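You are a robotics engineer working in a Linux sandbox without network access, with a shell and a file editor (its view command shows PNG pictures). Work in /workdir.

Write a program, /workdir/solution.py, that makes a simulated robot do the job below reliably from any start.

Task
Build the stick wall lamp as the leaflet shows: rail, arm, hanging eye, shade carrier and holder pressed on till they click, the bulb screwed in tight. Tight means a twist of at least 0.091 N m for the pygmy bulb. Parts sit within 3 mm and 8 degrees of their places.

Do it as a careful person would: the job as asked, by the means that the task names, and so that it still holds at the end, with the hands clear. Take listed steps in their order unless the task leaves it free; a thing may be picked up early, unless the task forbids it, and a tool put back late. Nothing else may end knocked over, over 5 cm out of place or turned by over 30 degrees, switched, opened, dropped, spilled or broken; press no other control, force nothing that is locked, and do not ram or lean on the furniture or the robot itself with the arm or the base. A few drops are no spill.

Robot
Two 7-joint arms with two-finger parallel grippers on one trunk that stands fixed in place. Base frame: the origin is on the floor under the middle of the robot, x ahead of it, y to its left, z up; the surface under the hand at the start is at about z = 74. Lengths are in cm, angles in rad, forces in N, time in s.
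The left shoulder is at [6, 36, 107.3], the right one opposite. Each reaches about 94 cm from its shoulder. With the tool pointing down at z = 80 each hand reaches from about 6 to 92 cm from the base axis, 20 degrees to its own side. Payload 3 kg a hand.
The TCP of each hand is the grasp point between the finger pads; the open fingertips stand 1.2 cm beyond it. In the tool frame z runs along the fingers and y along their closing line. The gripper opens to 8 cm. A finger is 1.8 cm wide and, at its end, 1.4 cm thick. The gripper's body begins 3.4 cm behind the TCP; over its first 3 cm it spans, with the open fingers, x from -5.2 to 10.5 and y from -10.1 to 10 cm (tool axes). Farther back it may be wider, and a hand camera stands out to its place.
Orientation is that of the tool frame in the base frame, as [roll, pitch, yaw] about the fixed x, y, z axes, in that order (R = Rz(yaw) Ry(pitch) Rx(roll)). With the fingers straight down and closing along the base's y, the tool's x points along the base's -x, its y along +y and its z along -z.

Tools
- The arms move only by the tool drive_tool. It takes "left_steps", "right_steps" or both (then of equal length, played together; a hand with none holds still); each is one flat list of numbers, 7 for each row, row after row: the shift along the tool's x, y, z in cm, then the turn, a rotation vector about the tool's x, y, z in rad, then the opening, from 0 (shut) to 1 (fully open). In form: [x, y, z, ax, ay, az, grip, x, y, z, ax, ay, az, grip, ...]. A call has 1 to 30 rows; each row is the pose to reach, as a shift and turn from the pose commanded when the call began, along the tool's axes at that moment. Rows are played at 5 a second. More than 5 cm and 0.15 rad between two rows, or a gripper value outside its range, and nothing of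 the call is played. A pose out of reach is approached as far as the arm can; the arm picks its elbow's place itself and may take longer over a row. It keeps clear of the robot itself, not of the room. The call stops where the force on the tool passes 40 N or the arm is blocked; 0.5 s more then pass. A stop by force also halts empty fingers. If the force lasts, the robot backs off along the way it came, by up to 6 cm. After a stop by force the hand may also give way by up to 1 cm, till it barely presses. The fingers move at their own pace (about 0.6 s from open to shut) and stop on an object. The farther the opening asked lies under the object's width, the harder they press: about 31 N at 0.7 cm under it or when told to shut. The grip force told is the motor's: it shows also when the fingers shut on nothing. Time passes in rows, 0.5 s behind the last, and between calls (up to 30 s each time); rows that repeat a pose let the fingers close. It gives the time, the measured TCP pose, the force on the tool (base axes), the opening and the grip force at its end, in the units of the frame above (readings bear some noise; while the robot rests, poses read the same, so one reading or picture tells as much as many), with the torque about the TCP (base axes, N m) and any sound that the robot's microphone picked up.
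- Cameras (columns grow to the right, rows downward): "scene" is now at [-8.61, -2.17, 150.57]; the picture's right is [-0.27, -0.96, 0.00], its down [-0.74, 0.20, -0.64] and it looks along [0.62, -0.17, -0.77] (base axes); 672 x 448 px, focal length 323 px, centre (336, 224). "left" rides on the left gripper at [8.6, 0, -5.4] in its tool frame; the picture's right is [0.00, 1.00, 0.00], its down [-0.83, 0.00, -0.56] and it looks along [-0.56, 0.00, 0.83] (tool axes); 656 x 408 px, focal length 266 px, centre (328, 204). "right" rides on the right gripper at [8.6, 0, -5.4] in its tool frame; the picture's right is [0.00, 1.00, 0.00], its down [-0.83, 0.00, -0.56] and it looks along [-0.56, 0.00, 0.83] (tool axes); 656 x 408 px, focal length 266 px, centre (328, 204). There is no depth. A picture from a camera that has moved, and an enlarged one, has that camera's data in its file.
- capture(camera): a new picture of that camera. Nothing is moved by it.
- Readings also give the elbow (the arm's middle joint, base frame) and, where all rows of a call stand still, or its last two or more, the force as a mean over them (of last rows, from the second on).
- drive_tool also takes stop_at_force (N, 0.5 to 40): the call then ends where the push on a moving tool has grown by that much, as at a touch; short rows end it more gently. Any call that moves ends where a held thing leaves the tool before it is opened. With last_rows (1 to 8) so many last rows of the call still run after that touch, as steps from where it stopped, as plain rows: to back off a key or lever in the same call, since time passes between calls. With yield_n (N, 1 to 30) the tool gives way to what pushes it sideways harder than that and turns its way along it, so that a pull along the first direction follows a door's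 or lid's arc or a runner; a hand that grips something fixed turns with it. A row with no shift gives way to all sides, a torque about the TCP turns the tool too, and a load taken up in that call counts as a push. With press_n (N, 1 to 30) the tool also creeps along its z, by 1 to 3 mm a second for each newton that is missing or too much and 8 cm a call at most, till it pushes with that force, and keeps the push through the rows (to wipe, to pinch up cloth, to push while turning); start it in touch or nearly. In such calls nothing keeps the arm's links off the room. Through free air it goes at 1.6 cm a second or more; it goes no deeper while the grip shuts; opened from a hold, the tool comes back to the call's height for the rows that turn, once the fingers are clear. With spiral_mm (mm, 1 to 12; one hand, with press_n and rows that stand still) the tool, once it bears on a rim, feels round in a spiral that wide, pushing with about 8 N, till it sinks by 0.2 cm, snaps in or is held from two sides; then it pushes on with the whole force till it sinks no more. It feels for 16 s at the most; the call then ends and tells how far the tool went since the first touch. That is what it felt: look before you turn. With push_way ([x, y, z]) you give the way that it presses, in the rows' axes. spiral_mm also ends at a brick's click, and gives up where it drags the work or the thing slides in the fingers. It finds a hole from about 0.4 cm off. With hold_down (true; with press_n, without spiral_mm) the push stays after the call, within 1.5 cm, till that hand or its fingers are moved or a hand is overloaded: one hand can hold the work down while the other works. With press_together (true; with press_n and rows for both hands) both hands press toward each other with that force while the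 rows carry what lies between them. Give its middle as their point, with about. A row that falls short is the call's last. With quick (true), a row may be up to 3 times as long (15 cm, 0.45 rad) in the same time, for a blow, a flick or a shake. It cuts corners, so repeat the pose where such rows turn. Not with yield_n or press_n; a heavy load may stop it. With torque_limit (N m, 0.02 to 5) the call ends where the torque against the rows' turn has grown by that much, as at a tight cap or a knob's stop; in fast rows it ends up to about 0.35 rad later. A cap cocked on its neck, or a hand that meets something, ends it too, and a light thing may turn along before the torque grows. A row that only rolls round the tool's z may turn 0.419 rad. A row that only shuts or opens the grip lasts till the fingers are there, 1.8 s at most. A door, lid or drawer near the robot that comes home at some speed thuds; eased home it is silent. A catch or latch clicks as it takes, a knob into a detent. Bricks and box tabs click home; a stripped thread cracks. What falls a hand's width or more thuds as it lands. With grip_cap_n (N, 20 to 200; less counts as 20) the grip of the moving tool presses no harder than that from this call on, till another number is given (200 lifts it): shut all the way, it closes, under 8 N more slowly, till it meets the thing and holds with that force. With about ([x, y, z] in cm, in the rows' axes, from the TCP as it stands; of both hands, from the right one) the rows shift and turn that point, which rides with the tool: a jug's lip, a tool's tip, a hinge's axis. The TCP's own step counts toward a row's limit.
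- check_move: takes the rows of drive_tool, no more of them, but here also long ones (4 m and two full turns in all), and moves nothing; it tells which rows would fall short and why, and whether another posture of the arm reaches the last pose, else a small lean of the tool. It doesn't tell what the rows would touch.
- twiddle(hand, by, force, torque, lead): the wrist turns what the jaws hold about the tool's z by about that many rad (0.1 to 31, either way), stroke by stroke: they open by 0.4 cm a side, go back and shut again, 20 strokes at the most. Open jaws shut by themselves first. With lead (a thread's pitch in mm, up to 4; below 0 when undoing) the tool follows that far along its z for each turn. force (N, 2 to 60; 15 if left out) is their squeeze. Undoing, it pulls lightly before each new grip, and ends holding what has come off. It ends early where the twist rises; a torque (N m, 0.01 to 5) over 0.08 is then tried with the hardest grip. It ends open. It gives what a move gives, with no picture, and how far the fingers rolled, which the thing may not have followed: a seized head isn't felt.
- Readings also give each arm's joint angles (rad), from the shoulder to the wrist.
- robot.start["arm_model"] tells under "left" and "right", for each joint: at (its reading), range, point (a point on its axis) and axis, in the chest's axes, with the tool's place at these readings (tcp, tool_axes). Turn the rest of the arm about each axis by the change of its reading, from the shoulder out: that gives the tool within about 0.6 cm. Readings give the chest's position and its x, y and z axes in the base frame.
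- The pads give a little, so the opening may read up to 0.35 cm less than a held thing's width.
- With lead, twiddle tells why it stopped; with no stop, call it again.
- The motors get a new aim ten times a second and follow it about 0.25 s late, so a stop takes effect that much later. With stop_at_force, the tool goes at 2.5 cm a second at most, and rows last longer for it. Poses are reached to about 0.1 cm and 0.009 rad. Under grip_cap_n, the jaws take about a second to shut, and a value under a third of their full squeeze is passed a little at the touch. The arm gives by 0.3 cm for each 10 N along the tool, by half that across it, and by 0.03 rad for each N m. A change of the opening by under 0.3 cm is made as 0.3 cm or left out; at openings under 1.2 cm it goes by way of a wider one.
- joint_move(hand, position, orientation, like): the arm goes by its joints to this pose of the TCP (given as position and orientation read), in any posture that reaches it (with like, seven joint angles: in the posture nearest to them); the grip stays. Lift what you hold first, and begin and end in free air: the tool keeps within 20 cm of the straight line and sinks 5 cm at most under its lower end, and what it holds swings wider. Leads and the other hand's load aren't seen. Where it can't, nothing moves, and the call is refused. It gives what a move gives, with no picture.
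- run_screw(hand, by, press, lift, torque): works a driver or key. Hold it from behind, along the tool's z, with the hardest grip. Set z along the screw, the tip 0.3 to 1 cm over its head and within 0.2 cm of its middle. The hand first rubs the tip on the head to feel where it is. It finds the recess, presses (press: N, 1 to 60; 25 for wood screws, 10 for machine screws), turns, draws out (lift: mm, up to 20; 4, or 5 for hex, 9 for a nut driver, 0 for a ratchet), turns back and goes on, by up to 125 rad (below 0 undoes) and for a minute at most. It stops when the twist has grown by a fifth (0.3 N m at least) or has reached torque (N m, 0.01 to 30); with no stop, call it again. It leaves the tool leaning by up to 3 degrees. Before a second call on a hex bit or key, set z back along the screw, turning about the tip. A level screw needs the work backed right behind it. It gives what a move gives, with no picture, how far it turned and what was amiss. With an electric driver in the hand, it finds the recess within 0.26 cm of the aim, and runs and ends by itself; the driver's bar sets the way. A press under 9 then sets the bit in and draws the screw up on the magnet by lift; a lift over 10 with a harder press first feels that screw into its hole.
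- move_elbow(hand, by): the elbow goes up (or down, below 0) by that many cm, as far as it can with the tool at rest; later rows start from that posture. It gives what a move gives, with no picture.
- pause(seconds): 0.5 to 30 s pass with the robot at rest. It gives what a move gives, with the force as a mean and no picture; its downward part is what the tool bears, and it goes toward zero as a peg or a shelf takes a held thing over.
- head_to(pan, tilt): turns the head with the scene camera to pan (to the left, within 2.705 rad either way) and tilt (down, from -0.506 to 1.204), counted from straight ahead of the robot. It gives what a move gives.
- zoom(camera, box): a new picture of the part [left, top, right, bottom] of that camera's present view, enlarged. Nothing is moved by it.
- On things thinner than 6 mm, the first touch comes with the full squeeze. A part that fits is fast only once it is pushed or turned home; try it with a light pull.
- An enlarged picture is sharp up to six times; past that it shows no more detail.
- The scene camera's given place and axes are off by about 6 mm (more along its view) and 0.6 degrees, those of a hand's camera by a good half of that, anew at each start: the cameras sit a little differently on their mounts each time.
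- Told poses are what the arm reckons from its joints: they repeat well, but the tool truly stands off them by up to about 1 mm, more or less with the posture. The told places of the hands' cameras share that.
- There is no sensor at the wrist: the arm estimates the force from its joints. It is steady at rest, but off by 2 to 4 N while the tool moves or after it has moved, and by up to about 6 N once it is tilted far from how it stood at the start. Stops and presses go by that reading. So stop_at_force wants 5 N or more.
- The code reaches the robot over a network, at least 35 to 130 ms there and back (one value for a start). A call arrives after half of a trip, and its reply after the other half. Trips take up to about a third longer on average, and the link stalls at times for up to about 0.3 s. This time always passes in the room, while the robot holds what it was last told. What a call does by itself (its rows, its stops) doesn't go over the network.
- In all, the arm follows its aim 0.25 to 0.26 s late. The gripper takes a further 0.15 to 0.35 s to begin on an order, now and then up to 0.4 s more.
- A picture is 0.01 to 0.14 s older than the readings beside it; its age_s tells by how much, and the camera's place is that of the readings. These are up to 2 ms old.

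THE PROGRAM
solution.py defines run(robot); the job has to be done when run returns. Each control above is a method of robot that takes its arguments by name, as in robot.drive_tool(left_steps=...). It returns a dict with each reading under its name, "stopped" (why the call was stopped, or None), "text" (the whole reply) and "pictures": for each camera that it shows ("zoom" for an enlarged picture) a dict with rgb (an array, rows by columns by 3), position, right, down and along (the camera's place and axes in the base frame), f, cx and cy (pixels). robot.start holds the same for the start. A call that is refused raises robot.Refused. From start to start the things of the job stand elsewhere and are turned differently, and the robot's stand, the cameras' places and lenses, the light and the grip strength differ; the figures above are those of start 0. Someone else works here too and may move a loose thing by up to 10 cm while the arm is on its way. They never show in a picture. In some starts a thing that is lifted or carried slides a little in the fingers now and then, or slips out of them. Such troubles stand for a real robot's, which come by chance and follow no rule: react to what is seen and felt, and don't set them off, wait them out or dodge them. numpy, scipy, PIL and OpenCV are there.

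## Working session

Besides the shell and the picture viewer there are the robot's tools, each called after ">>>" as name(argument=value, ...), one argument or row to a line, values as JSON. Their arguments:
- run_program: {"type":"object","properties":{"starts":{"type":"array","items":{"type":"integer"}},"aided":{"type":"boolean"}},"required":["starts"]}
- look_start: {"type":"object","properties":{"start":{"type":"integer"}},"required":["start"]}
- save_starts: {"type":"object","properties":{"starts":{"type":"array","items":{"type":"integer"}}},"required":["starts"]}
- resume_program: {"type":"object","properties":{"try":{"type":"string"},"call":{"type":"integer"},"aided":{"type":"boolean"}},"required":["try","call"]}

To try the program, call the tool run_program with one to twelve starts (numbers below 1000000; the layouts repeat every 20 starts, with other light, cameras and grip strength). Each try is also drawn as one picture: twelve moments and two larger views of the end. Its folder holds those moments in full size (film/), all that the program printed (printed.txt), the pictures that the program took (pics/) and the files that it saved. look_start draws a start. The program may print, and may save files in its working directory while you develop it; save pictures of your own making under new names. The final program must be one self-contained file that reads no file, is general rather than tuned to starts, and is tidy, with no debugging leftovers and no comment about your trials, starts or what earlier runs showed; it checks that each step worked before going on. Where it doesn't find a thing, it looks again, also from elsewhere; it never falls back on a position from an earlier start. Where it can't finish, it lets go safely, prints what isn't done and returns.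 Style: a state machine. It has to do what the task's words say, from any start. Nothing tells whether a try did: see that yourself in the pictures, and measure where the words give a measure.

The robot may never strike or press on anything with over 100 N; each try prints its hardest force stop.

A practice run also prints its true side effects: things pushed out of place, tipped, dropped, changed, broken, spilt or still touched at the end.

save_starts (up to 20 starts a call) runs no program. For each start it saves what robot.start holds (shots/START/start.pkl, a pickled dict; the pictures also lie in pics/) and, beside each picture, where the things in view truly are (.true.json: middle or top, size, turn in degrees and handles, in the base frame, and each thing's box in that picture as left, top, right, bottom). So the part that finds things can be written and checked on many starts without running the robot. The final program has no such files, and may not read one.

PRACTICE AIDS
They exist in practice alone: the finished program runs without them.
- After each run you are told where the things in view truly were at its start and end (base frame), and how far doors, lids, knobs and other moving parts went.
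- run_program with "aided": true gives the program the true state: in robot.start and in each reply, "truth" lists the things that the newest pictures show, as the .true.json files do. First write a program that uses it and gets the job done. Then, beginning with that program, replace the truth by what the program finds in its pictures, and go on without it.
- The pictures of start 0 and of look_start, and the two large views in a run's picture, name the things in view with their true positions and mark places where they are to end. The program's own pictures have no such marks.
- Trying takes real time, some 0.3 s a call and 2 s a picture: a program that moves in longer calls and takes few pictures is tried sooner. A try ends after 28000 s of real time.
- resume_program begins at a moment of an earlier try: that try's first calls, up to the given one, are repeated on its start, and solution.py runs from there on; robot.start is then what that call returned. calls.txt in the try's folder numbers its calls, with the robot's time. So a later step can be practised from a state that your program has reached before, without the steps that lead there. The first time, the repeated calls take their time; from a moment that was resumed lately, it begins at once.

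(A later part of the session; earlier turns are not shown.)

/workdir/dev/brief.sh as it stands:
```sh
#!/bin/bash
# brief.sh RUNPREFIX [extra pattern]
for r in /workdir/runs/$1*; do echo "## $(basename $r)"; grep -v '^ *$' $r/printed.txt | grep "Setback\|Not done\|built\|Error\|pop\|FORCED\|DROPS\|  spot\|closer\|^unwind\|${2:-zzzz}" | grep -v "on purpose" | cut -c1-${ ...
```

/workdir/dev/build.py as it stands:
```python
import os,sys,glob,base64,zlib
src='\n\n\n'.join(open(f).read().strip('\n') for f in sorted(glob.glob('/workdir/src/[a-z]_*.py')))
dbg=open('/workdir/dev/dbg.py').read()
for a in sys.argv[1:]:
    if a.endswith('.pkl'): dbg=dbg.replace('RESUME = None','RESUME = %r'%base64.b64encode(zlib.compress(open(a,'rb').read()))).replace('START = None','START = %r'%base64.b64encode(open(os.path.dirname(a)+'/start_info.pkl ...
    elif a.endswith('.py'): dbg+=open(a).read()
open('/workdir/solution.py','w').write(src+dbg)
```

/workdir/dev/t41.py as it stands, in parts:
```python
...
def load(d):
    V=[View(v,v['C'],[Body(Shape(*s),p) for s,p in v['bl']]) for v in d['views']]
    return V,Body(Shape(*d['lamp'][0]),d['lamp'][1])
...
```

```bash
cd /workdir && cat dev/x7.py; echo; cat dev/x8.py; cat src/e_plan.py
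```

```text
# ---- practice only: lets chosen parts fall once, to exercise the recovery
DROPS = 3; SEED = 2
_play0 = Hand.play
_D = {}
def _play(self, steps, **o):
    if 'rng' not in _D:
        _D['rng'] = np.random.default_rng(int(abs(self.mount[:3, 3].sum() + self.board[:3, 3].sum()) * 1e4) + SEED)
        _D['todo'] = set(map(int, _D['rng'].choice(9, DROPS, replace=False))) if isinstance(DROPS, int) else set(DROPS)
        print('DROPS', [STEPS[k][0].name for k in sorted(_D['todo'])])
    rng = _D['rng']
    if self.load and _STATE[0] == 'carry' and self.scene.undone[0] in _D['todo']:
        at = inverse(self.board) @ self.aim @ from_vector(steps[-1]) @ self.load.pose
        last = np.linalg.norm((at - self.scene.home)[:2, 3]) < 1
        if last or rng.random() < 0.5:
            _D['todo'].discard(self.scene.undone[0])
            _play0(self, steps[:1 + int(rng.random() * 0.8 * len(steps))], **o)
            self.scene.last_seen, self.load = self.held[:3, 3], None
            self.set_gap(self.gap + 0.8); self.link.settle()
            print('FORCED', self.scene.kind.name, self.scene.last_seen, 'call', _CALLS[0])
            raise Trouble('dropped on purpose')
    return _play0(self, steps, **o)
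Hand.play = _play


# ---- practice only: takes some parts higher than believed, as if they had slid
SLID = {'holder': 1.95, 'arm': 2.0, 'shade': 1.8, 'brace': 0.9}
_creep0, _grip0 = Hand.creep, Job.grip
_S = {}
def _creep(self, goal):
    if _STATE[0] == 'pick' and self.scene.kind.name in SLID:
        _S['d'] = SLID.pop(self.scene.kind.name); goal = raised(goal, _S['d'])
    return _creep0(self, goal)
def _grip(self, hand, grasp, at):
    d = _S.pop('d', 0)
    if d: print('FORCED slide', self.kind.name, d)
    return _grip0(self, hand, grasp, raised(at, d))
Hand.creep, Job.grip = _creep, _grip
_go1 = Hand.go
def _go(self, goal, *a, **k):
    if _STATE[0] == 'pick' and self.load: goal = raised(goal, 2)
    return _go1(self, goal, *a, **k)
Hand.go = _go
# ---------------------------------------------------------------------------- choosing grasps

STAND_OFF = 13.0     # from how far a hand comes straight in to a part that the other one holds


@dataclass(eq=False)
class Grasp:
    pose: np.ndarray     # the tool in the part's frame
    width: float         # the fingers' gap on the part
    opening: float       # their gap before
    cost: float = 0.0


@dataclass(eq=False)
class Hold:
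    """A hand that has the part in a grasp, with the part at a pose."""
    hand: Hand
    grasp: Grasp
    at: np.ndarray
    cost: float = 0.0

    @property
    def tool(self):
        return self.at @ self.grasp.pose


@dataclass(eq=False)
class Plan:
    """How a part is picked up and put in; if the hands differ, where one gives it to the other.

    Without a seat the part is only laid where there is more room."""
    pick: Hold
    seat: Hold = None
    meeting: np.ndarray = None


def closing_lines(item):
    """Directions across a round part's axis, the first of them level."""
    up = item.pose[2, :3]
    first = np.arctan2(up[0], -up[1]) if abs(up[2]) < 0.98 else PI / 2
    return [np.array([np.cos(t), np.sin(t), 0]) for t in first + np.arange(8) * PI / 8]


def fitting_grasps(item):
    """The grasps in which a part can be put into its place."""
    kind = item.kind
    first = np.arctan2(*closing_lines(item)[0][1::-1]) - PI / 2 if kind.round else 0.0
    grasps = []
    leans = span(kind.lean, 0.15)
    for (rank, (x, y, z)), k, lean in itertools.product(enumerate(kind.grips), range(kind.sides), leans):
        lowest = 0.25 + 0.92 * abs(np.sin(lean)) + 1.2 * np.cos(lean)       # the fingertips stay over the part's foot
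        tool = tool_pose((x, y, max(z, lowest)), first + 2 * PI * k / kind.sides, lean)
        cost = 1.5 * abs(lean) + 2 * lean ** 2 + 2.5 * (rank > 0)
        grasps.append(Grasp(tool, kind.width, min(OPEN, kind.width + 2 * kind.room), cost))
    return grasps


def other_grasps(item):
    """Grasps from above at those of the part's pinches that lie about level."""
    shape, up = item.kind.shape, item.pose[2, :3]
    outline = shape.at[::max(1, len(shape.at) // 300)]
    grasps = []
    pinches = [(point, side * unit(np.array(line, float)), width) for point, given, width in item.kind.pinches
               for line in (closing_lines(item) if given is None else [given]) for side in (1, -1)]
    for point, line, width in pinches:
        if abs(line @ up) > 0.6:
            continue
        for lean, aside, depth in itertools.product(span(0.9, 0.3), (0, 0.5, -0.5), (0, 0.45, 0.8, 1.05)):
            tool = axes_at(point, line, -up) @ pose(turn=lean * Y) @ pose((aside, 0, -depth))
            local = apply(inverse(tool), outline)
            beside = (np.abs(local[:, 0]) < 1.1) & (local[:, 2] < 1.2) & (np.abs(local[:, 1]) > width / 2 + 0.2)
            if not beside.any() and PALM.nearest(local, 0.3) >= 0.3:
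                cost = 1 + 1.5 * depth ** 2 + abs(aside)
                grasps += [Grasp(tool, width, min(OPEN, width + spare), cost + 1 / spare) for spare in (1.2, 0.6)]
    return grasps


def tightness(grasp, way, bodies):
    """A cost for how closely the open hand passes things at these tool poses; infinite if it would meet them.

    The fingertips may come down to what the part lies on."""
    room = 1.5
    for tool in way:
        if clearance(fingers_shape(grasp.opening), raised(tool, 0.22), bodies, 0.2) < 0.14:
            return np.inf
        room = clearance(PALM, tool, bodies, room)
        if room < 0.25:
            return np.inf
    return 3 * (1.5 - room)


def feasible(holds, way, bodies):
    """Those of the holds that have room along a way and are within reach, cheapest first."""
    costs = {}
    for hold in holds:
        key = (hold.grasp.opening, *hold.tool.round(2).ravel())
        if key not in costs:
            costs[key] = tightness(hold.grasp, way(hold.tool), bodies)
        hold.cost += hold.grasp.cost + costs[key] + 0.25 * abs(hold.hand.swing(hold.tool) - 0.8)
    for hand in {hold.hand for hold in holds}:
        mine = [hold for hold in holds if hold.hand is hand and hold.cost < np.inf]
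        for hold, strain in zip(mine, hand.strain([hold.tool for hold in mine])):
            hold.cost += 0.3 * strain
    return sorted((hold for hold in holds if hold.cost < np.inf), key=lambda hold: hold.cost)


def picks(hands, item, grasps):
    bodies = hands[0].scene.obstacles(item)
    holds = [Hold(hand, grasp, item.pose, 2.0 * (hand.sign * item.pose[0, 3] > 0) + 2 * (1 + down))
             for grasp in grasps for down in [(item.pose @ grasp.pose)[2, 2]] if down < -0.45 for hand in hands]
    return feasible(holds, lambda tool: [backed(tool, back) for back in (0, 2, 4.5)], bodies)


def seats(hands, item, grasps):
    scene = hands[0].scene
    homes = scene.homes()
    holds = [Hold(hand, grasp, min(homes, key=lambda home: abs(hand.swing(home @ grasp.pose) - 0.8)))
             for grasp in grasps for hand in hands]
    return feasible(holds, lambda tool: [raised(tool, up) for up in (0, 2, 4)], scene.obstacles(item))


def pass_each_other(a, b):
    """Whether either hand can come and go while the other holds the part."""
    if a.pose[:3, 2] @ b.pose[:3, 2] > 0.3:
        return False
    for moving, still in ((a, b), (b, a)):
        other = [Body(hand_shape(still.width), still.pose)]
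        for back in (0, 1.5, 3, 6, 9):
            if clearance(hand_shape(moving.opening), backed(moving.pose, back), other, 0.3) < 0.25:
                return False
    return True


def meetings(giver, taker, shape):
    """Poses of the part over the board at which both hands hold it with ease, the best first."""
    turns = Rotation.random(1500, random_state=0).as_matrix()
    giving, taking = (turns @ hold.grasp.pose[:3, 2] for hold in (giver, taker))
    uncrossed = giver.hand.sign * unit(giving - taking)[:, 0] > 0.5
    turns = turns[(giving[:, 2] < 0.1) & (taking[:, 2] < 0.1) & uncrossed]
    places = lattice((-17, -4, 15), (-7,), (15, 22, 32))
    poses = np.tile(np.eye(4), (len(places), len(turns), 1, 1))
    poses[..., :3, :3] = turns
    poses[..., :3, 3] = places[:, None] - turns @ shape.middle
    poses = poses.reshape(-1, 4, 4)
    if not len(poses):
        return
    solved = [hold.hand.solve(poses @ hold.grasp.pose) for hold in (giver, taker)]
    cost = solved[0][1] + solved[1][1] + 0.15 * poses[:, 2, 3]
    bodies = giver.hand.scene.obstacles()

    def has_room(hold, angles, at):
        tools = [backed(at @ hold.grasp.pose, back) for back in (0, STAND_OFF / 2, STAND_OFF)]
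        joints = apply(inverse(hold.hand.board), hold.hand.arm.forward(angles[None])[2][0, 3:])
        return (all(clearance(hand_shape(OPEN), tool, bodies, 3) >= 3 for tool in tools)
                and not any(body.near(joints, 9) for body in bodies) and hold.hand.strain(tools[-1:])[0] < np.inf)

    for k in np.argsort(cost)[:min(150, np.isfinite(cost).sum())]:
        if all(has_room(hold, angles[k], poses[k]) for hold, (angles, _) in zip((giver, taker), solved)):
            yield poses[k]


def direct_plans(picking, seating):
    by_grasp = {(seat.hand, seat.grasp): seat for seat in seating}
    plans = [Plan(pick, by_grasp[pick.hand, pick.grasp]) for pick in picking if (pick.hand, pick.grasp) in by_grasp]
    return sorted(plans, key=lambda plan: plan.pick.cost + plan.seat.cost + 0.4 * apart(plan.pick.at, plan.seat.at)[1])


def relay_plans(picking, seating, shape):
    """Plans in which one hand picks the part up and the other takes it over."""
    pairs = sorted(((pick, seat) for pick in picking for seat in seating if pick.hand is not seat.hand),
                   key=lambda pair: pair[0].cost + pair[1].cost)
    passing = (pair for pair in pairs[:20000] if pass_each_other(pair[0].grasp, pair[1].grasp))
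    for pick, seat in itertools.islice(passing, 12):
        for meeting in itertools.islice(meetings(pick, seat, shape), 2):
            yield Plan(pick, seat, meeting)


def plans(hands, item):
    """The ways to go on with a part, the simplest first."""
    fitting = fitting_grasps(item)
    picking, seating = picks(hands, item, fitting), seats(hands, item, fitting)
    yield from direct_plans(picking, seating)[:12]
    picking = sorted(picking + picks(hands, item, other_grasps(item)), key=lambda pick: pick.cost)
    yield from relay_plans(picking, seating, item.kind.shape)
    yield from map(Plan, picking[:12])


def open_places(hand, attitude):
    """Holds in which a hand lays what it has on the board: upright, else as given, else any way that it rests."""
    scene, shape = hand.scene, hand.load.shape
    grasp = Grasp(inverse(hand.load.pose), hand.gap, min(OPEN, round(hand.gap, 1) + 0.8))
    attitudes = [(np.eye(4), 3 if scene.kind is BULB else -1), (attitude, 0)]
    attitudes += [(aligning(up, Z), 2) for up in scene.kind.rests[1:]]
    holds, bodies = [], scene.bodies()
    for x, y in lattice(span(28, 4), np.arange(-9, 7, 3)):
        for (turned, cost), yaw in itertools.product(attitudes, np.arange(8) * PI / 4):
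            at = flat(0, 0, 0, yaw) @ turned
            at = pose(np.r_[x, y, 0] - apply(at, shape.middle)) @ at
            at = raised(at, -apply(at, shape.wire)[:, 2].min())
            hold = Hold(hand, grasp, at, cost + 0.1 * apart(at, hand.held)[0])
            if hold.tool[2, 2] < -0.45 and abs(hand.swing(hold.tool) - 0.8) < 1.2:
                room = clearance(shape, at, bodies, min(6.0, (BOARD + 1 - np.abs(apply(at, shape.wire)[:, :2])).min()))
                hold.cost -= room
                if room > 2.5:
                    holds.append(hold)
    return feasible(holds, lambda tool: [backed(tool, back) for back in (0, 4, 8)], scene.obstacles())
```

```bash
cd /workdir && sed 's/^DROPS = 3; SEED = 2/DROPS = (3, 6, 8); SEED = 5/' dev/x7.py > dev/x9.py && python3 dev/build.py dev/x9.py && python3 -c "compile(open('solution.py').read(),'s','exec')"
```

```text
(no output)
```

>>> run_program(
  starts=[62,66,73,78,71,75],
  aided=true,
)

```text
start 62: the program ran to its end; ended at 1403 s after 867 calls; force stops 0; side effects: none; picture: runs/048_start62/film.png
truly, at the start (base frame, cm): slatted back plate middle [61.8, -15.0, 76.6], turned -93.0 degrees; triangle brace middle [61.4, 3.5, 79.1], turned -93.0 degrees; triangle brace middle [68.4, 3.1, 79.1], turned -93.0 degrees; drum shade middle [63.5, -44.7, 81.6], turned -93.0 degrees; notched rail middle [52.5, 6.1, 77.2], turned -93.0 degrees; forked arm middle [67.5, 13.7, 81.8], turned -93.0 degrees; hanging eye middle [57.2, 16.5, 76.5], turned -93.0 degrees; shade carrier middle [51.1, -33.4, 77.2], turned -93.0 degrees; ribbed bulb holder middle [63.1, -34.1, 78.1], turned -93.0 degrees; pygmy bulb middle [50.5, -43.9, 79.1], turned -93.0 degrees; green craft board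 middle [59.8, -14.9, 76.1], turned -93.0 degrees; stick wall lamp leaflet middle [93.3, -8.2, 87.3], turned -95.0 degrees
truly, at the end (base frame, cm): slatted back plate middle [61.6, -15.3, 76.6], turned -93.0 degrees; triangle brace middle [60.7, -9.2, 79.7], turned -93.0 degrees; triangle brace middle [63.1, -9.3, 79.7], turned -93.0 degrees; drum shade middle [61.8, -11.2, 94.5], turned -94.0 degrees; notched rail middle [61.7, -14.0, 77.0], turned -93.0 degrees; forked arm middle [61.8, -11.3, 82.5], turned -93.0 degrees; hanging eye middle [62.2, -4.3, 77.1], turned -93.0 degrees; shade carrier middle [61.8, -11.3, 88.5], turned -95.0 degrees; ribbed bulb holder middle [61.8, -11.2, 91.1], turned 86.0 degrees; pygmy bulb middle [61.8, -11.2, 94.3], turned 128.0 degrees; green craft board middle [59.8, -14.9, 76.1], turned -93.0 degrees
')
  closer [28.992  5.433  0.324 -0.011 -0.113  0.439] 0.56/1481
===== shade 1295.6
plan right c0.2 lean 0.11 sw 1.02 w 5.60 at [0.  0.  9.6] -> right c0.1 lean 0.00 sw 0.97 w 5.60 at [0.  0.  9.6] 
sight [-0.062  0.029  0.02  -0.     0.    -0.004] 0.62/186
at [-0.05   0.022 -0.004  0.001 -0.002 -0.005] False 8.512694979176638
gap 5.61 for 5.6
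measure: slid [-0.062 -0.043 -0.036  0.002  0.004  0.003] sup 0.76/209 lamp [ 0.201  1.722  0.086  0.002  0.001 -0.009] sup 0.54/166
off [ 0.101  0.261 10.261 -0.001 -0.008  0.009]
measure: slid [ 0.018  0.035  0.057  0.001 -0.003  0.001] sup 0.82/173 lamp [ 0.201  1.652  0.059  0.001 -0.001 -0.019] sup 0.67/115
off [0.032 0.036 1.99  0.005 0.005 0.009]
in [-0.065  0.023 -0.01   0.002 -0.001  0.001] [-1.0, -1.5, 0.5] 5
inspect (array([-0.055, -0.02 , -0.001,  0.001,  0.002,  0.001]), '0.80/195') lamp [ 0.204  1.663 -0.019] 0.66
inspect (array([-0.013, -0.001, -0.021,  0.001,  0.001,  0.005]), '0.81/40') (array([ 0.007,  0.008, -0.033,  0.001,  0.   ,  0.002]), '0.78/60') lamp [0.204 1.75  0.002] 0.71
The lamp is built.
--------------------------------------------------------------------------------------------------------------------------------------------------------------------------------------------------------------------------------------------------------------------------------------------------------------------------------------------------------------------------------------------------------------------------------------------------------------------------------------------------------------------------------------------------------------------------------------------------------------------------------------------------------------------------------------------------------------------------------------------------------------------------------------------------------------------------------------------------------------------------------------------------------------------------------------------------------------------------------------------------------------------------------------------------------------------------------------------------------------------------------------------------------------------------------------------------------------------------------------------------------------------------------------------------------------------------------------------------------------------------------------------------------------------------------------------------------
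real time 1458 cpu 340

start 66: the program ran to its end; ended at 1414 s after 854 calls; force stops 0; side effects: none; picture: runs/048_start66/film.png
truly, at the start (base frame, cm): slatted back plate middle [46.4, -12.6, 76.6], turned -91.0 degrees; triangle brace middle [45.1, 5.9, 79.1], turned -91.0 degrees; triangle brace middle [52.1, 5.8, 79.1], turned -91.0 degrees; drum shade middle [49.6, -42.1, 81.6], turned -91.0 degrees; notched rail middle [36.1, 8.0, 77.2], turned -91.0 degrees; forked arm middle [50.7, 16.4, 81.8], turned -91.0 degrees; hanging eye middle [40.2, 18.7, 76.5], turned -91.0 degrees; shade carrier middle [36.7, -31.5, 77.2], turned -91.0 degrees; ribbed bulb holder middle [48.7, -31.6, 78.1], turned -91.0 degrees; stick wall lamp leaflet middle [73.3, -22.5, 87.3], turned -86.0 degrees; green craft board middle [44.4, -12.6, 76.1], turned -91.0 degrees
truly, at the end (base frame, cm): slatted back plate middle [46.6, -12.6, 76.6], turned -92.0 degrees; triangle brace middle [45.6, -6.5, 79.7], turned -92.0 degrees; triangle brace middle [48.0, -6.6, 79.7], turned -92.0 degrees; drum shade middle [46.7, -8.7, 94.5], turned 89.0 degrees; notched rail middle [46.6, -11.3, 77.0], turned -92.0 degrees; forked arm middle [46.7, -8.6, 82.5], turned -91.0 degrees; hanging eye middle [46.9, -1.6, 77.1], turned -92.0 degrees; shade carrier middle [46.7, -8.6, 88.5], turned -91.0 degrees; ribbed bulb holder middle [46.7, -8.6, 91.1], turned 0.0 degrees; pygmy bulb middle [46.7, -8.6, 94.3], turned 134.0 degrees; stick wall lamp leaflet middle [73.3, -22.5, 87.3], turned -86.0 degrees; green craft board middle [44.4, -12.6, 76.1], turned -91.0 degrees
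at [0.  0.  9.6] [18.5 -6.9 10.5  0.3 -0.6 -0.7]
sight [ 0.046  0.046  0.021 -0.    -0.001 -0.   ] 0.74/192
at [ 0.006 -0.022  0.052  0.004 -0.001 -0.001] False 2.4382683529870146
gap 5.6 for 5.6
hand over [ 0.157 -0.235  0.194 -0.004  0.001  0.004] 0.68/296
hand over [-0.015  0.001 -0.006  0.    -0.     0.002] 0.67/307
gap 5.6 for 5.6
measure: slid [-0.107 -0.057  0.002 -0.001  0.001 -0.006] sup 0.73/221 lamp [-0.072  2.175  0.02   0.002  0.001 -0.005] sup 0.50/200
off [ 0.055  0.182 10.338  0.005 -0.005 -0.012]
measure: slid [ 0.044 -0.042 -0.035  0.001 -0.004  0.001] sup 0.77/169 lamp [-0.022  2.167  0.079  0.002 -0.    -0.004] sup 0.65/131
off [ 0.034 -0.085  1.938  0.001 -0.003 -0.004]
in [-0.008  0.028  0.008  0.001 -0.003 -0.004] [-1.2, -0.4, 4.9] 5
inspect (array([ 0.068,  0.   ,  0.003, -0.   , -0.001, -0.002]), '0.77/194') lamp [-0.022  2.128 -0.008] 0.62
inspect (array([-0.039,  0.003, -0.01 ,  0.001,  0.001,  0.001]), '0.79/40') (array([-0.035,  0.013, -0.031,  0.   ,  0.   , -0.001]), '0.79/60') lamp [ 0.01   2.062 -0.023] 0.67
The lamp is built.
----------------------------------------------------------------------------------------------------------------------------------------------------------------------------------------------------------------------------------------------------------------------------------------------------------------------------------------------------------------------------------------------------------------------------------------------------------------------------------------------------------------------------------------------------------------------------------------------------------------------------------------------------------------------------------------------------------------------------------------------------------------------------------------------------------------------------------------------------------------------------------------------------------------------------------------------------------------------------------------------------------------------------------------------------------------------------------------------------------------------------------------------------------------------------------------------------------------------------------------------------------------------------------------------------------------------------------------------------------------------------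----------------------------------------------------------------------------
real time 1499 cpu 347

start 73: the program ran to its end; ended at 3025 s after 1697 calls; force stops 0; side effects: none; picture: runs/048_start73/film.png
truly, at the start (base frame, cm): slatted back plate middle [47.1, -7.3, 76.6], turned -92.0 degrees; triangle brace middle [46.2, 11.3, 79.1], turned -92.0 degrees; triangle brace middle [53.2, 11.1, 79.1], turned -92.0 degrees; drum shade middle [49.6, -36.9, 81.6], turned -92.0 degrees; notched rail middle [37.3, 13.6, 77.2], turned -92.0 degrees; forked arm middle [52.0, 21.6, 81.8], turned -92.0 degrees; hanging eye middle [41.6, 24.2, 76.5], turned -92.0 degrees; shade carrier middle [37.0, -25.9, 77.2], turned -92.0 degrees; ribbed bulb holder middle [49.0, -26.3, 78.1], turned -92.0 degrees; pygmy bulb middle [36.6, -36.4, 79.1], turned -92.0 degrees; green craft board middle [45.1, -7.2, 76.1], turned -92.0 degrees; stick wall lamp leaflet middle [75.1, -0.4, 87.3], turned -92.0 degrees
truly, at the end (base frame, cm): slatted back plate middle [46.7, -7.2, 76.6], turned -92.0 degrees; triangle brace middle [45.4, -1.1, 79.7], turned -92.0 degrees; triangle brace middle [48.2, -1.2, 79.7], turned -92.0 degrees; drum shade middle [62.8, -21.6, 76.9], turned -2.0 degrees; notched rail middle [46.8, -5.9, 77.0], turned -92.0 degrees; forked arm middle [46.9, -3.2, 82.5], turned -92.0 degrees; hanging eye middle [47.2, 3.8, 77.1], turned -92.0 degrees; shade carrier middle [46.9, -3.2, 88.5], turned -92.0 degrees; ribbed bulb holder middle [46.9, -3.2, 91.1], turned -1.0 degrees; pygmy bulb middle [46.9, -3.1, 94.3], turned 140.0 degrees; green craft board middle [45.1, -7.2, 76.1], turned -92.0 degrees
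] [[17.6, 19.6, -1.9], [11.2, 18.8, -1.9], [2.0, 21.6, -1.9], [15.2, 14.0, 0.0], [21.6, 14.8, 0.0]]
  spot [17.6 19.6 -1.9] 4 (array([ 8.071, 18.147,  1.006,  2.188,  0.092,  2.181]), '0.63/916')
  closer [19.475 18.206  0.948  2.177 -0.079 -2.181] 0.65/1835
===== shade 2822.7
Setback: there is no way to take the shade
calib left 4 [45.208 -7.229 75.995 -0.001  0.    -1.601] [ 0.004  0.161 -0.23   0.003 -0.003 -0.003] 0.9261937401170444
calib right 4 [45.181 -7.175 76.047 -0.001  0.001 -1.606] [ 0.06   0.215  0.248  0.005 -0.004  0.001] 1.2456981152087452
search: lamp [-0.036  1.612  0.01  -0.001 -0.002 -0.01 ] 0.56
   shade 0.46/1268 [-0.014  0.061 -0.005  0.004 -0.    -0.   ]
===== shade 2906.0
hunt shade [19.475 18.206  0.948] [[17.6, 19.6, -1.9], [11.2, 18.8, -1.9], [2.0, 21.6, -1.9], [15.2, 14.0, 0.0], [21.6, 14.8, 0.0]]
  spot [17.6 19.6 -1.9] 4 (array([19.464, 18.188,  0.986,  0.249, -1.558, -0.241]), '0.63/917')
  closer [ 8.067 18.128  0.975  1.434  1.05   1.439] 0.65/1836
===== shade 2995.6
Setback: there is no way to take the shade
Not done: shade
-----------------------------------------------------------------------------------------------------------------------------------------------------------------------------------------------------------------------------------------------------------------------------------------------------------------------------------------------------------------------------------------------------------------------------------------------------------------------------------------------------------------------------------------------------------------------------------------------------------------------------------------------------------------------------------------------------------------------------------------------------------------------------------------------------------------------------------------------------------------------------------------------------------------------------------------------------------------------------------------------------------------------------------------------------------------------------------------------------------------------------------------------------------------------------------------------------------------------------------------------------------------------------------------------------------------------------------------------------------------------------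---------------------------------------------------------------------------
real time 3256 cpu 1393

start 78: the program ran to its end; ended at 1316 s after 837 calls; force stops 0; side effects: none; picture: runs/048_start78/film.png
truly, at the start (base frame, cm): slatted back plate middle [46.6, -7.3, 76.6], turned -91.0 degrees; triangle brace middle [45.5, 11.3, 79.1], turned -91.0 degrees; triangle brace middle [52.5, 11.1, 79.1], turned -91.0 degrees; drum shade middle [49.4, -36.8, 81.6], turned -91.0 degrees; notched rail middle [36.5, 13.5, 77.2], turned -91.0 degrees; forked arm middle [51.2, 21.6, 81.8], turned -91.0 degrees; hanging eye middle [40.8, 24.1, 76.5], turned -91.0 degrees; shade carrier middle [36.6, -26.0, 77.2], turned -91.0 degrees; ribbed bulb holder middle [48.6, -26.3, 78.1], turned -91.0 degrees; pygmy bulb middle [36.4, -36.5, 79.1], turned -91.0 degrees; green craft board middle [44.6, -7.2, 76.1], turned -91.0 degrees; stick wall lamp leaflet middle [78.5, -2.8, 87.3], turned -95.0 degrees
truly, at the end (base frame, cm): slatted back plate middle [46.4, -7.1, 76.6], turned -92.0 degrees; triangle brace middle [45.5, -1.1, 79.7], turned -92.0 degrees; triangle brace middle [47.9, -1.2, 79.7], turned -92.0 degrees; drum shade middle [46.7, -3.2, 94.5], turned -69.0 degrees; notched rail middle [46.5, -5.8, 77.0], turned -92.0 degrees; forked arm middle [46.6, -3.1, 82.5], turned 88.0 degrees; hanging eye middle [46.9, 3.9, 77.1], turned -93.0 degrees; shade carrier middle [46.6, -3.1, 88.5], turned -91.0 degrees; ribbed bulb holder middle [46.6, -3.1, 91.1], turned 89.0 degrees; pygmy bulb middle [46.6, -3.1, 94.3], turned 133.0 degrees; green craft board middle [44.6, -7.2, 76.1], turned -91.0 degrees
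0.003] 0.72/190
at [-0.013 -0.026 -0.003  0.    -0.001 -0.002] False 8.397797465464853
gap 5.62 for 5.6
measure: slid [-0.072  0.021  0.003  0.     0.005  0.002] sup 0.76/224 lamp [-0.049  1.819  0.049 -0.002 -0.004 -0.006] sup 0.56/163
off [ 0.045  0.034 10.29   0.    -0.001 -0.008]
measure: slid [ 0.002 -0.    -0.027 -0.001 -0.002  0.003] sup 0.83/173 lamp [-0.113  1.839  0.03  -0.002 -0.001 -0.003] sup 0.71/116
off [-0.008  0.063  2.023  0.001 -0.    -0.005]
in [ 0.045 -0.05   0.043 -0.001  0.001  0.001] [-0.2, -3.0, 1.0] 5
inspect (array([ 0.056,  0.029, -0.003,  0.002,  0.004,  0.005]), '0.80/197') lamp [-0.11   1.859 -0.005] 0.67
inspect (array([-0.006, -0.001,  0.001,  0.002,  0.003,  0.005]), '0.76/41') (array([ 0.062,  0.041, -0.01 ,  0.134, -0.002, -0.   ]), '0.78/54') lamp [-0.104  1.784 -0.019] 0.67
straighten [-5.781  0.082  5.589 -2.498  0.003 -1.902]
inspect (array([-0.003,  0.006, -0.006, -0.   , -0.001,  0.002]), '0.81/40') (array([ 0.053,  0.029, -0.035,  0.001, -0.002, -0.002]), '0.77/57') lamp [-0.14   1.798 -0.018] 0.71
The lamp is built.
----------------------------------------------------------------------------------------------------------------------------------------------------------------------------------------------------------------------------------------------------------------------------------------------------------------------------------------------------------------------------------------------------------------------------------------------------------------------------------------------------------------------------------------------------------------------------------------------------------------------------------------------------------------------------------------------------------------------------------------------------------------------------------------------------------------------------------------------------------------------------------------------------------------------------------------------------------------------------------------------------------------------------------------------------------------------------------------------------------------------------------------------------------------------------------------------------------------------------------------------------------------------------------------------------------------------------------------------------------------------------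----------------------------------------------------------------------------
real time 1493 cpu 328

start 71: the program ran to its end; ended at 1187 s after 748 calls; force stops 0; side effects: none; picture: runs/048_start71/film.png
truly, at the start (base frame, cm): slatted back plate middle [47.1, 0.2, 76.6], turned -93.0 degrees; triangle brace middle [46.4, 18.7, 79.1], turned -93.0 degrees; triangle brace middle [53.4, 18.4, 79.1], turned -93.0 degrees; drum shade middle [49.3, -29.5, 81.6], turned -93.0 degrees; notched rail middle [37.5, 21.1, 77.2], turned -93.0 degrees; forked arm middle [52.4, 29.0, 81.8], turned -93.0 degrees; hanging eye middle [42.0, 31.7, 76.5], turned -93.0 degrees; shade carrier middle [36.8, -18.4, 77.2], turned -93.0 degrees; ribbed bulb holder middle [48.8, -18.9, 78.1], turned -93.0 degrees; pygmy bulb middle [36.3, -28.9, 79.1], turned -93.0 degrees; stick wall lamp leaflet middle [79.2, 6.8, 87.3], turned -97.0 degrees; green craft board middle [45.1, 0.3, 76.1], turned -93.0 degrees
truly, at the end (base frame, cm): slatted back plate middle [47.2, 0.3, 76.6], turned -94.0 degrees; triangle brace middle [46.3, 6.4, 79.7], turned -94.0 degrees; triangle brace middle [48.7, 6.3, 79.7], turned -94.0 degrees; drum shade middle [47.4, 4.3, 94.5], turned -94.0 degrees; notched rail middle [47.3, 1.6, 77.0], turned -94.0 degrees; forked arm middle [47.4, 4.3, 82.5], turned -94.0 degrees; hanging eye middle [47.9, 11.3, 77.1], turned -94.0 degrees; shade carrier middle [47.4, 4.3, 88.5], turned -93.0 degrees; ribbed bulb holder middle [47.4, 4.3, 91.1], turned -93.0 degrees; pygmy bulb middle [47.4, 4.4, 94.3], turned 130.0 degrees
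0.003] 0.69/187
at [-0.002 -0.003 -0.021  0.    -0.003  0.004] False 8.555669613577882
gap 5.62 for 5.6
measure: slid [-0.071  0.004 -0.03   0.     0.003  0.   ] sup 0.80/225 lamp [-0.161  2.106  0.044  0.002 -0.002 -0.014] sup 0.59/172
off [ 0.046 -0.016 10.264 -0.     0.007  0.003]
measure: slid [ 0.025  0.001  0.044 -0.    -0.002 -0.001] sup 0.84/188 lamp [-0.159  2.079  0.032  0.    -0.002 -0.014] sup 0.74/115
off [-0.074 -0.006  1.981 -0.001  0.004  0.004]
in [-0.013 -0.012  0.001 -0.003  0.003  0.004] [-1.4, -1.3, 2.8] 5
inspect (array([ 0.054, -0.035,  0.008, -0.   ,  0.001, -0.004]), '0.81/194') lamp [-0.146  2.09  -0.013] 0.69
inspect (array([-0.021, -0.052,  0.012, -0.136,  0.   ,  0.004]), '0.77/52') (array([-0.039, -0.011, -0.034, -0.   ,  0.002, -0.   ]), '0.82/57') lamp [-0.211  2.062 -0.015] 0.76
straighten [-5.783 -0.008  5.609 -2.5    0.002 -1.897]
inspect (array([-0.009, -0.027, -0.021,  0.001,  0.001,  0.001]), '0.83/40') (array([-0.018, -0.004, -0.024,  0.002, -0.002, -0.001]), '0.80/55') lamp [-0.249  2.052 -0.014] 0.74
The lamp is built.
----------------------------------------------------------------------------------------------------------------------------------------------------------------------------------------------------------------------------------------------------------------------------------------------------------------------------------------------------------------------------------------------------------------------------------------------------------------------------------------------------------------------------------------------------------------------------------------------------------------------------------------------------------------------------------------------------------------------------------------------------------------------------------------------------------------------------------------------------------------------------------------------------------------------------------------------------------------------------------------------------------------------------------------------------------------------------------------------------------------------------------------------------------------------------------------------------------------------------------------------------------------------------------------------------------------------------------------------------------------------------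----------------------------------------------------------------------------
real time 1244 cpu 303

start 75: the program ran to its end; ended at 1468 s after 916 calls; force stops 0; side effects: none; picture: runs/048_start75/film.png
truly, at the start (base frame, cm): slatted back plate middle [57.4, -4.1, 76.6], turned -93.0 degrees; triangle brace middle [56.8, 14.5, 79.1], turned -93.0 degrees; triangle brace middle [63.8, 14.1, 79.1], turned -93.0 degrees; drum shade middle [59.4, -33.7, 81.6], turned -93.0 degrees; notched rail middle [47.9, 16.9, 77.2], turned -93.0 degrees; forked arm middle [62.8, 24.7, 81.8], turned -93.0 degrees; hanging eye middle [52.5, 27.4, 76.5], turned -93.0 degrees; shade carrier middle [47.0, -22.6, 77.2], turned -93.0 degrees; ribbed bulb holder middle [59.0, -23.2, 78.1], turned -93.0 degrees; pygmy bulb middle [46.5, -33.1, 79.1], turned -93.0 degrees; green craft board middle [55.4, -4.0, 76.1], turned -93.0 degrees
truly, at the end (base frame, cm): slatted back plate middle [57.4, -4.1, 76.6], turned -93.0 degrees; triangle brace middle [56.5, 2.0, 79.7], turned -93.0 degrees; triangle brace middle [58.9, 1.8, 79.7], turned -93.0 degrees; drum shade middle [57.7, -0.1, 94.5], turned -93.0 degrees; notched rail middle [57.5, -2.8, 77.0], turned -93.0 degrees; forked arm middle [57.6, -0.1, 82.5], turned -93.0 degrees; hanging eye middle [58.0, 6.9, 77.1], turned -93.0 degrees; shade carrier middle [57.6, -0.1, 88.5], turned -93.0 degrees; ribbed bulb holder middle [57.6, -0.1, 91.1], turned -92.0 degrees; pygmy bulb middle [57.5, 0.0, 94.3], turned 132.0 degrees; green craft board middle [55.4, -4.0, 76.1], turned -93.0 degrees
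 closer [26.209  5.206  0.31   0.038 -0.116 -0.392] 0.56/1509
===== shade 1360.9
plan right c0.2 lean 0.12 sw 0.97 w 5.60 at [0.  0.  9.6] -> right c0.1 lean 0.00 sw 0.97 w 5.60 at [0.  0.  9.6] 
sight [-0.058 -0.056  0.036 -0.    -0.    -0.002] 0.63/191
at [ 0.008 -0.052 -0.053 -0.003 -0.002 -0.003] False 8.488305265249831
gap 5.6 for 5.6
measure: slid [-0.003  0.027 -0.052  0.004  0.009  0.004] sup 0.78/223 lamp [ 0.13   1.902  0.115  0.    -0.004  0.004] sup 0.54/174
off [-0.06   0.136 10.261  0.002 -0.003 -0.012]
measure: slid [ 0.007  0.031  0.015 -0.    -0.003  0.001] sup 0.82/180 lamp [ 0.057  1.88   0.07  -0.    -0.002  0.003] sup 0.69/116
off [ 0.035  0.027  2.012  0.002 -0.002 -0.005]
in [-0.05   0.08   0.022  0.006  0.001 -0.005] [0.1, -1.6, 5.4] 5
inspect (array([-0.047,  0.077,  0.006,  0.004,  0.001, -0.007]), '0.79/193') lamp [0.07  1.892 0.002] 0.66
inspect (array([-0.044,  0.007, -0.018, -0.   ,  0.   ,  0.003]), '0.81/41') (array([-0.039, -0.005, -0.037,  0.001, -0.001, -0.003]), '0.79/59') lamp [ 0.028  1.916 -0.005] 0.73
The lamp is built.
----------------------------------------------------------------------------------------------------------------------------------------------------------------------------------------------------------------------------------------------------------------------------------------------------------------------------------------------------------------------------------------------------------------------------------------------------------------------------------------------------------------------------------------------------------------------------------------------------------------------------------------------------------------------------------------------------------------------------------------------------------------------------------------------------------------------------------------------------------------------------------------------------------------------------------------------------------------------------------------------------------------------------------------------------------------------------------------------------------------------------------------------------------------------------------------------------------------------------------------------------------------------------------------------------------------------------------------------------------------------------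----------------------------------------------------------------------------
real time 1512 cpu 392
```

```bash
cd /workdir && W=150 bash dev/brief.sh 048 | grep -v "  spot\|closer" | head -70; grep -H "slipped out" runs/0[34]*/printed.txt | sed 's/runs.//; s/.printed.txt.Setback: the//; s/ slipped.*//' | tr '\n' ';'; ls -d runs/0[34]* | wc -l; grep -n "^BOARD" src/*.py
```

```text
## 048_start62
 1 DROPS ['arm', 'holder', 'shade']
 1 FORCED arm [-16.473   3.948  10.11 ] call 165
 1 Setback: the hanging eye slipped out of the left hand
 1 FORCED holder [18.054  4.344  3.583] call 490
 1 FORCED shade [28.687  5.431  3.412] call 725
 1 The lamp is built.
## 048_start66
 1 DROPS ['arm', 'holder', 'shade']
 1 FORCED arm [-28.94   5.99  10.14] call 160
 1 FORCED holder [12.04   3.775  3.683] call 380
 1 Setback: the holder is not where it was
 1 FORCED shade [11.979  3.899 12.568] call 689
 1 The lamp is built.
## 048_start71
 1 DROPS ['arm', 'holder', 'shade']
 1 FORCED arm [-28.985   6.089   6.855] call 159
 1 FORCED holder [11.936  3.762 13.48 ] call 380
 1 FORCED shade [12.574  3.713  3.454] call 587
 1 The lamp is built.
## 048_start73
 1 DROPS ['arm', 'holder', 'shade']
 1 FORCED arm [-11.07    3.019  10.104] call 159
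 1 FORCED holder [ 1.351  2.412 16.881] call 377
 1 FORCED shade [ 6.29  2.77 25.23] call 620
 1 Setback: there is no way to take the shade
 1 Setback: there is no way to take the shade
 1 Setback: there is no way to take the shade
 1 Setback: there is no way to take the shade
 1 Setback: there is no way to take the shade
 1 Setback: there is no way to take the shade
 1 Setback: there is no way to take the shade
 1 Setback: there is no way to take the shade
 1 Setback: there is no way to take the shade
 1 Setback: there is no way to take the shade
 1 Setback: there is no way to take the shade
 1 Setback: there is no way to take the shade
 1 Not done: shade
## 048_start75
 1 DROPS ['arm', 'holder', 'shade']
 1 FORCED arm [-28.996   5.981   9.158] call 160
 1 Setback: the hanging eye slipped out of the left hand
 1 FORCED holder [18.031  4.335  3.622] call 543
 1 FORCED shade [26.149  5.204  3.505] call 774
 1 The lamp is built.
## 048_start78
 1 DROPS ['arm', 'holder', 'shade']
 1 FORCED arm [-8.579  2.685 10.157] call 161
 1 FORCED holder [12.92   3.872  3.572] call 434
 1 unwind right [-1.361  0.387  2.395  2.704 -1.74   0.534 -1.438] 0.05276381909547738 2.5
 1 FORCED shade [18.687  4.329  3.594] call 674
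 1 The lamp is built.
033_start16 shade;033_start16 shade;033_start17 shade;036_start3 arm;036_start5 shade;037_start30 holder;037_start31 rail;041_start7 arm;042_start14 holder;043_start121 holder;046_start47 arm;046_start56 shade;047_start207 shade;047_start208 rail;048_start62 hanging eye;048_start75 hanging eye;77
src/d_board.py:3:BOARD = np.array([37.0, 15.0])      # half its length and width
src/d_board.py:5:BOARD_RIM = Shape([box(-37, 37, -15, 15, -0.015, 0)], step=0.5)
```

View /workdir/runs/048_start73/film.png

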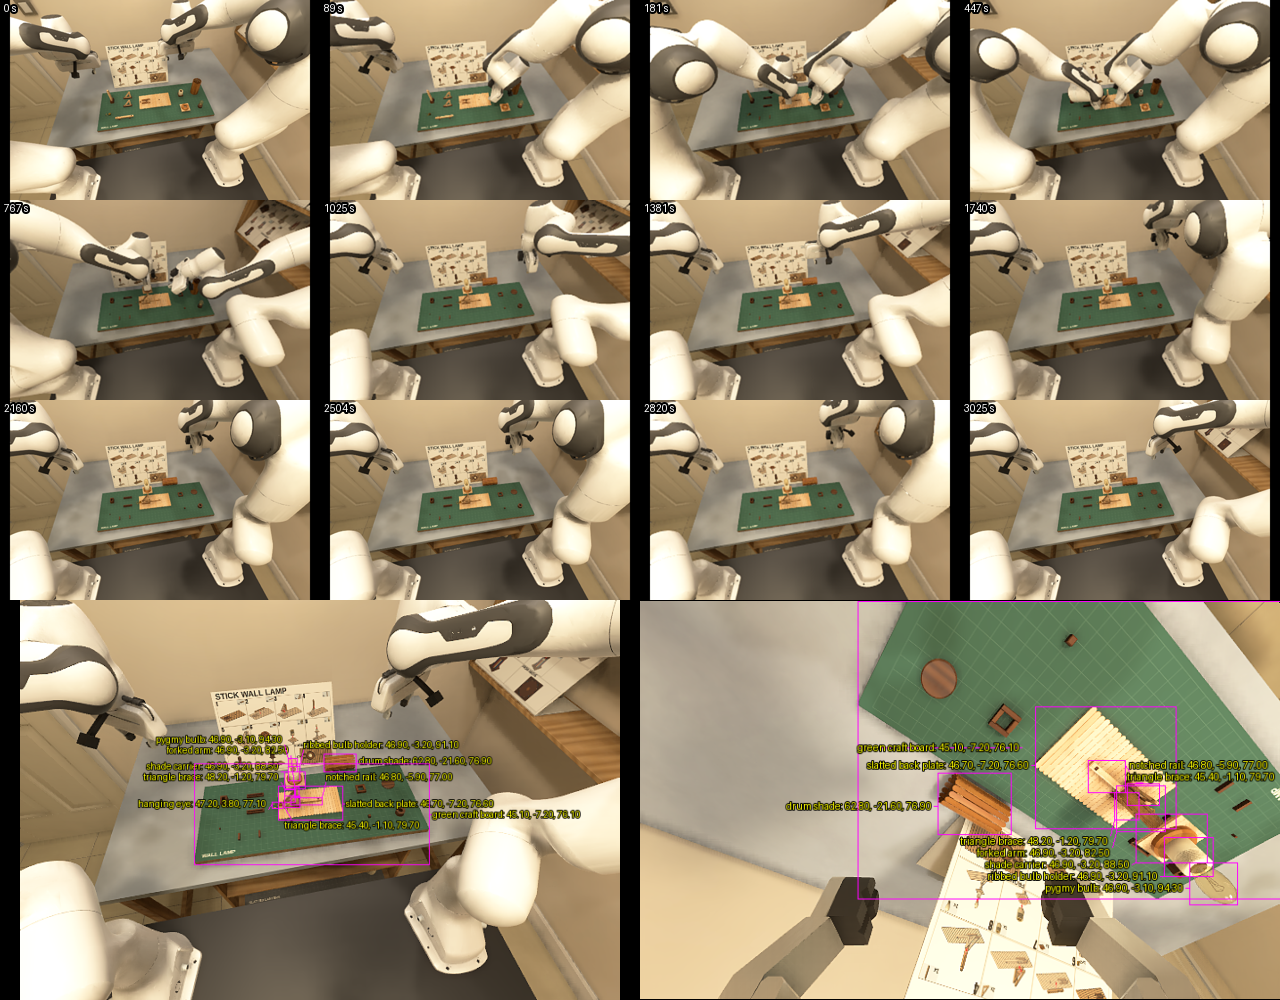

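```bash
cd /workdir && for f in $(grep -l "slipped out" runs/0[34]*/printed.txt); do awk -v R=$f '/slipped out/{on=1} on&&/^hunt/{print substr(R,6,14), substr($0,1,48); on=0}' $f; done; python3 - <<'E'
import json,glob,numpy as np
for s in range(20):
    T={}
    for f in glob.glob('/workdir/shots/%d/**/*.true.json'%s,recursive=True):
        d=json.load(open(f)); d=d if isinstance(d,list) else d.get('things',d)
        for t in d: T[t['name']]=t
    L=[t for n,t in T.items() if 'leaflet' in n]; B=[t for n,t in T.items() if 'board' in n]
    if L and B:
        L,B=L[0],B[0]; a=np.radians(B['yaw']); R=np.array([[np.cos(a),np.sin(a)],[-np.sin(a),np.cos(a)]])
        if s==0: print(L)
        print(s,(R@(np.array(L['centre'][:2])-B['centre'][:2])).round(1),L['yaw']-B['yaw'],L.get('size'),end=' | ')
E
cat src/d_board.py | sed -n 1,60p
```

```text
033_start16/pr hunt shade [14.47   4.054  3.499] [[24.0, 6.0, 0
033_start16/pr hunt shade [11.837  3.914  3.591] [[13.6, 5.2, 0
033_start17/pr hunt shade [29.504  5.485  3.543] [[32.8, 9.2, 0
036_start3/pri hunt arm [-26.651   5.629   3.597] [[-26.8, 10.0
036_start5/pri hunt shade [11.814  3.781  3.622] [[10.0, 24.8, 
037_start30/pr hunt holder [11.966  3.714 14.656] [[16.0, 0.0, 
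037_start31/pr hunt rail [-11.431  -3.551   4.177] [[-15.2, -6.
041_start7/pri hunt arm [-8.156  2.639  8.166] [[-11.6, -0.4, 0
042_start14/pr hunt holder [12.185  3.545  4.536] [[12.4, 4.0, 
046_start47/pr hunt arm [-29.04    6.05    5.227] [[-28.8, 11.6
046_start56/pr hunt shade [29.512  5.525  7.156] [[32.8, 9.2, 0
048_start62/pr hunt hanging eye [-29.968  -4.531   3.419] [[-31
048_start75/pr hunt hanging eye [-20.445  -1.282   4.469] [[-25
{'name': 'stick wall lamp leaflet', 'centre': [81.0, -12.3, 87.3], 'size': [42.0, 19.3, 26.5], 'yaw': -89.0, 'tilt': 0, 'foot_top_z': [74.0, 100.5], 'box': [0, 152, 287, 364]}
0 [-2.2 30. ] 3.0 [42.0, 19.3, 26.5] | 1 [ 4.4 30.6] -8.0 [42.0, 19.3, 26.5] | 3 [-9.3 32.7] 17.0 [42.0, 19.3, 26.5] | 4 [-4.8 31.2] 8.0 [42.0, 19.3, 26.5] | 6 [ 9.4 29.1] 5.0 [42.0, 19.3, 26.5] | 7 [-9.5 33.4] 1.0 [42.0, 19.3, 26.5] | 8 [ 5.6 32.1] 4.0 [42.0, 19.3, 26.5] | 9 [ 4.1 34.6] 21.0 [42.0, 19.3, 26.5] | 10 [-7.  31.3] -11.0 [42.0, 19.3, 26.5] | 11 [-8.3 33.7] -4.0 [42.0, 19.3, 26.5] | 12 [-0.2 31. ] -5.0 [42.0, 19.3, 26.5] | 13 [-7.7 29.7] 0.0 [42.0, 19.3, 26.5] | 14 [ 2.2 29.9] 8.0 [42.0, 19.3, 26.5] | 15 [ 5.4 31.2] 6.0 [42.0, 19.3, 26.5] | 16 [ 9.9 32.2] -16.0 [42.0, 19.3, 26.5] | 17 [-0.4 32.9] 3.0 [42.0, 19.3, 26.5] | 18 [-5.  33.8] -4.0 [42.0, 19.3, 26.5] | 19 [ 0.4 30.4] -1.0 [42.0, 19.3, 26.5] | # ---------------------------------------------------------------------------- the board and what is on it

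BOARD = np.array([37.0, 15.0])      # half its length and width
TABLE_Z, BOARD_THICKNESS = 74.0, 1.9
BOARD_RIM = Shape([box(-37, 37, -15, 15, -0.015, 0)], step=0.5)
GROUND = Shape(blanks=[box(-37, 37, -15, 15, -9, 0), box(-90, 90, -60, 60, -20, -BOARD_THICKNESS)])
VOXEL = 0.3


def camera_pose(picture):
    u, _, v = np.linalg.svd(np.array([picture["right"], picture["down"], picture["along"]], float).T)
    m = pose(picture["position"])
    m[:3, :3] = u @ v
    return m


def find_board(picture):
    """The rough pose of the board in the base frame, or None if it is not wholly in the picture."""
    view = View(picture, camera_pose(picture))
    mask = cv2.morphologyEx(view.green().astype(np.uint8), cv2.MORPH_OPEN, np.ones((3, 3)))
    count, labels, stats, _ = cv2.connectedComponentsWithStats(mask)
    if count < 2:
        return None
    rows, columns = np.nonzero(labels == 1 + stats[1:, cv2.CC_STAT_AREA].argmax())
    z = TABLE_Z + BOARD_THICKNESS
    points = view.cast(np.c_[columns, rows] + 0.5, z)[:, :2].astype(np.float32)
    centre, sides, angle = cv2.minAreaRect(points)
    if np.abs(np.sort(sides)[::-1] - 2 * BOARD).max() > 3.5:
        return None
    yaw = np.radians(angle if sides[0] > sides[1] else angle + 90)
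    return flat(*centre, z, yaw % PI - PI)


def grid_lines(view, reach):
    """Points of the board's grid, with the pixels at which they show and the lines' normals there."""
    across = lattice(np.arange(-35, 36, 2.0), np.arange(-13.5, 14, 1.0), [0.0])
    along = lattice(np.arange(-34.5, 35, 1.0), np.arange(-14, 15, 2.0), [0.0])
    points = np.vstack([across, along])
    ways = np.repeat([(0, 1.0, 0), (1.0, 0, 0)], [len(across), len(along)], axis=0)
    pixels, depth = view.project(points)
    keep = view.shows(pixels, 8) & (depth > 3)
    points, ways, pixels = points[keep], ways[keep], pixels[keep]
    if len(points) < 50:
        return points, pixels, pixels
    run = view.project(points + 0.3 * ways)[0] - pixels
    normals = unit(run[:, ::-1] * (1, -1))
    scale = 10 * np.abs(((view.project(points + 0.1 * ways[:, [1, 0, 2]])[0] - pixels) * normals).sum(1))
    steps = span(reach + 0.25, 0.02)
    patch = (pixels[:, None] + normals[:, None] * np.outer(scale, steps)[..., None])[:, :, None]
    patch = patch + run[:, None, None] * np.linspace(-1, 1, 7)[:, None]
    width = max(0.05, 0.8 / np.median(scale)) / 0.02
    profile = view.sample(np.log(view.rgb.sum(2) + 10), patch).mean(2).astype(float)
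    ridge = -ndimage.gaussian_filter1d(profile, width, axis=1, order=2, mode="nearest", truncate=6) * width ** 2
    rows, k = np.arange(len(points)), ridge[:, 12:-12].argmax(1) + 12
    before, at, after = (ridge[rows, k + d] for d in (-1, 0, 1))
    offset = steps[k] + 0.01 * (before - after) / np.minimum(before - 2 * at + after, -1e-9)
    clean = view.sample(cv2.erode(view.green().astype(np.float32), np.ones((3, 3))), patch).min((1, 2)) > 0.5
    good = clean & (at > 0.008) & (at >= np.maximum(before, after)) & (scale > 3.5)
    return points[good], (pixels + normals * (offset * scale)[:, None])[good], normals[good]
```

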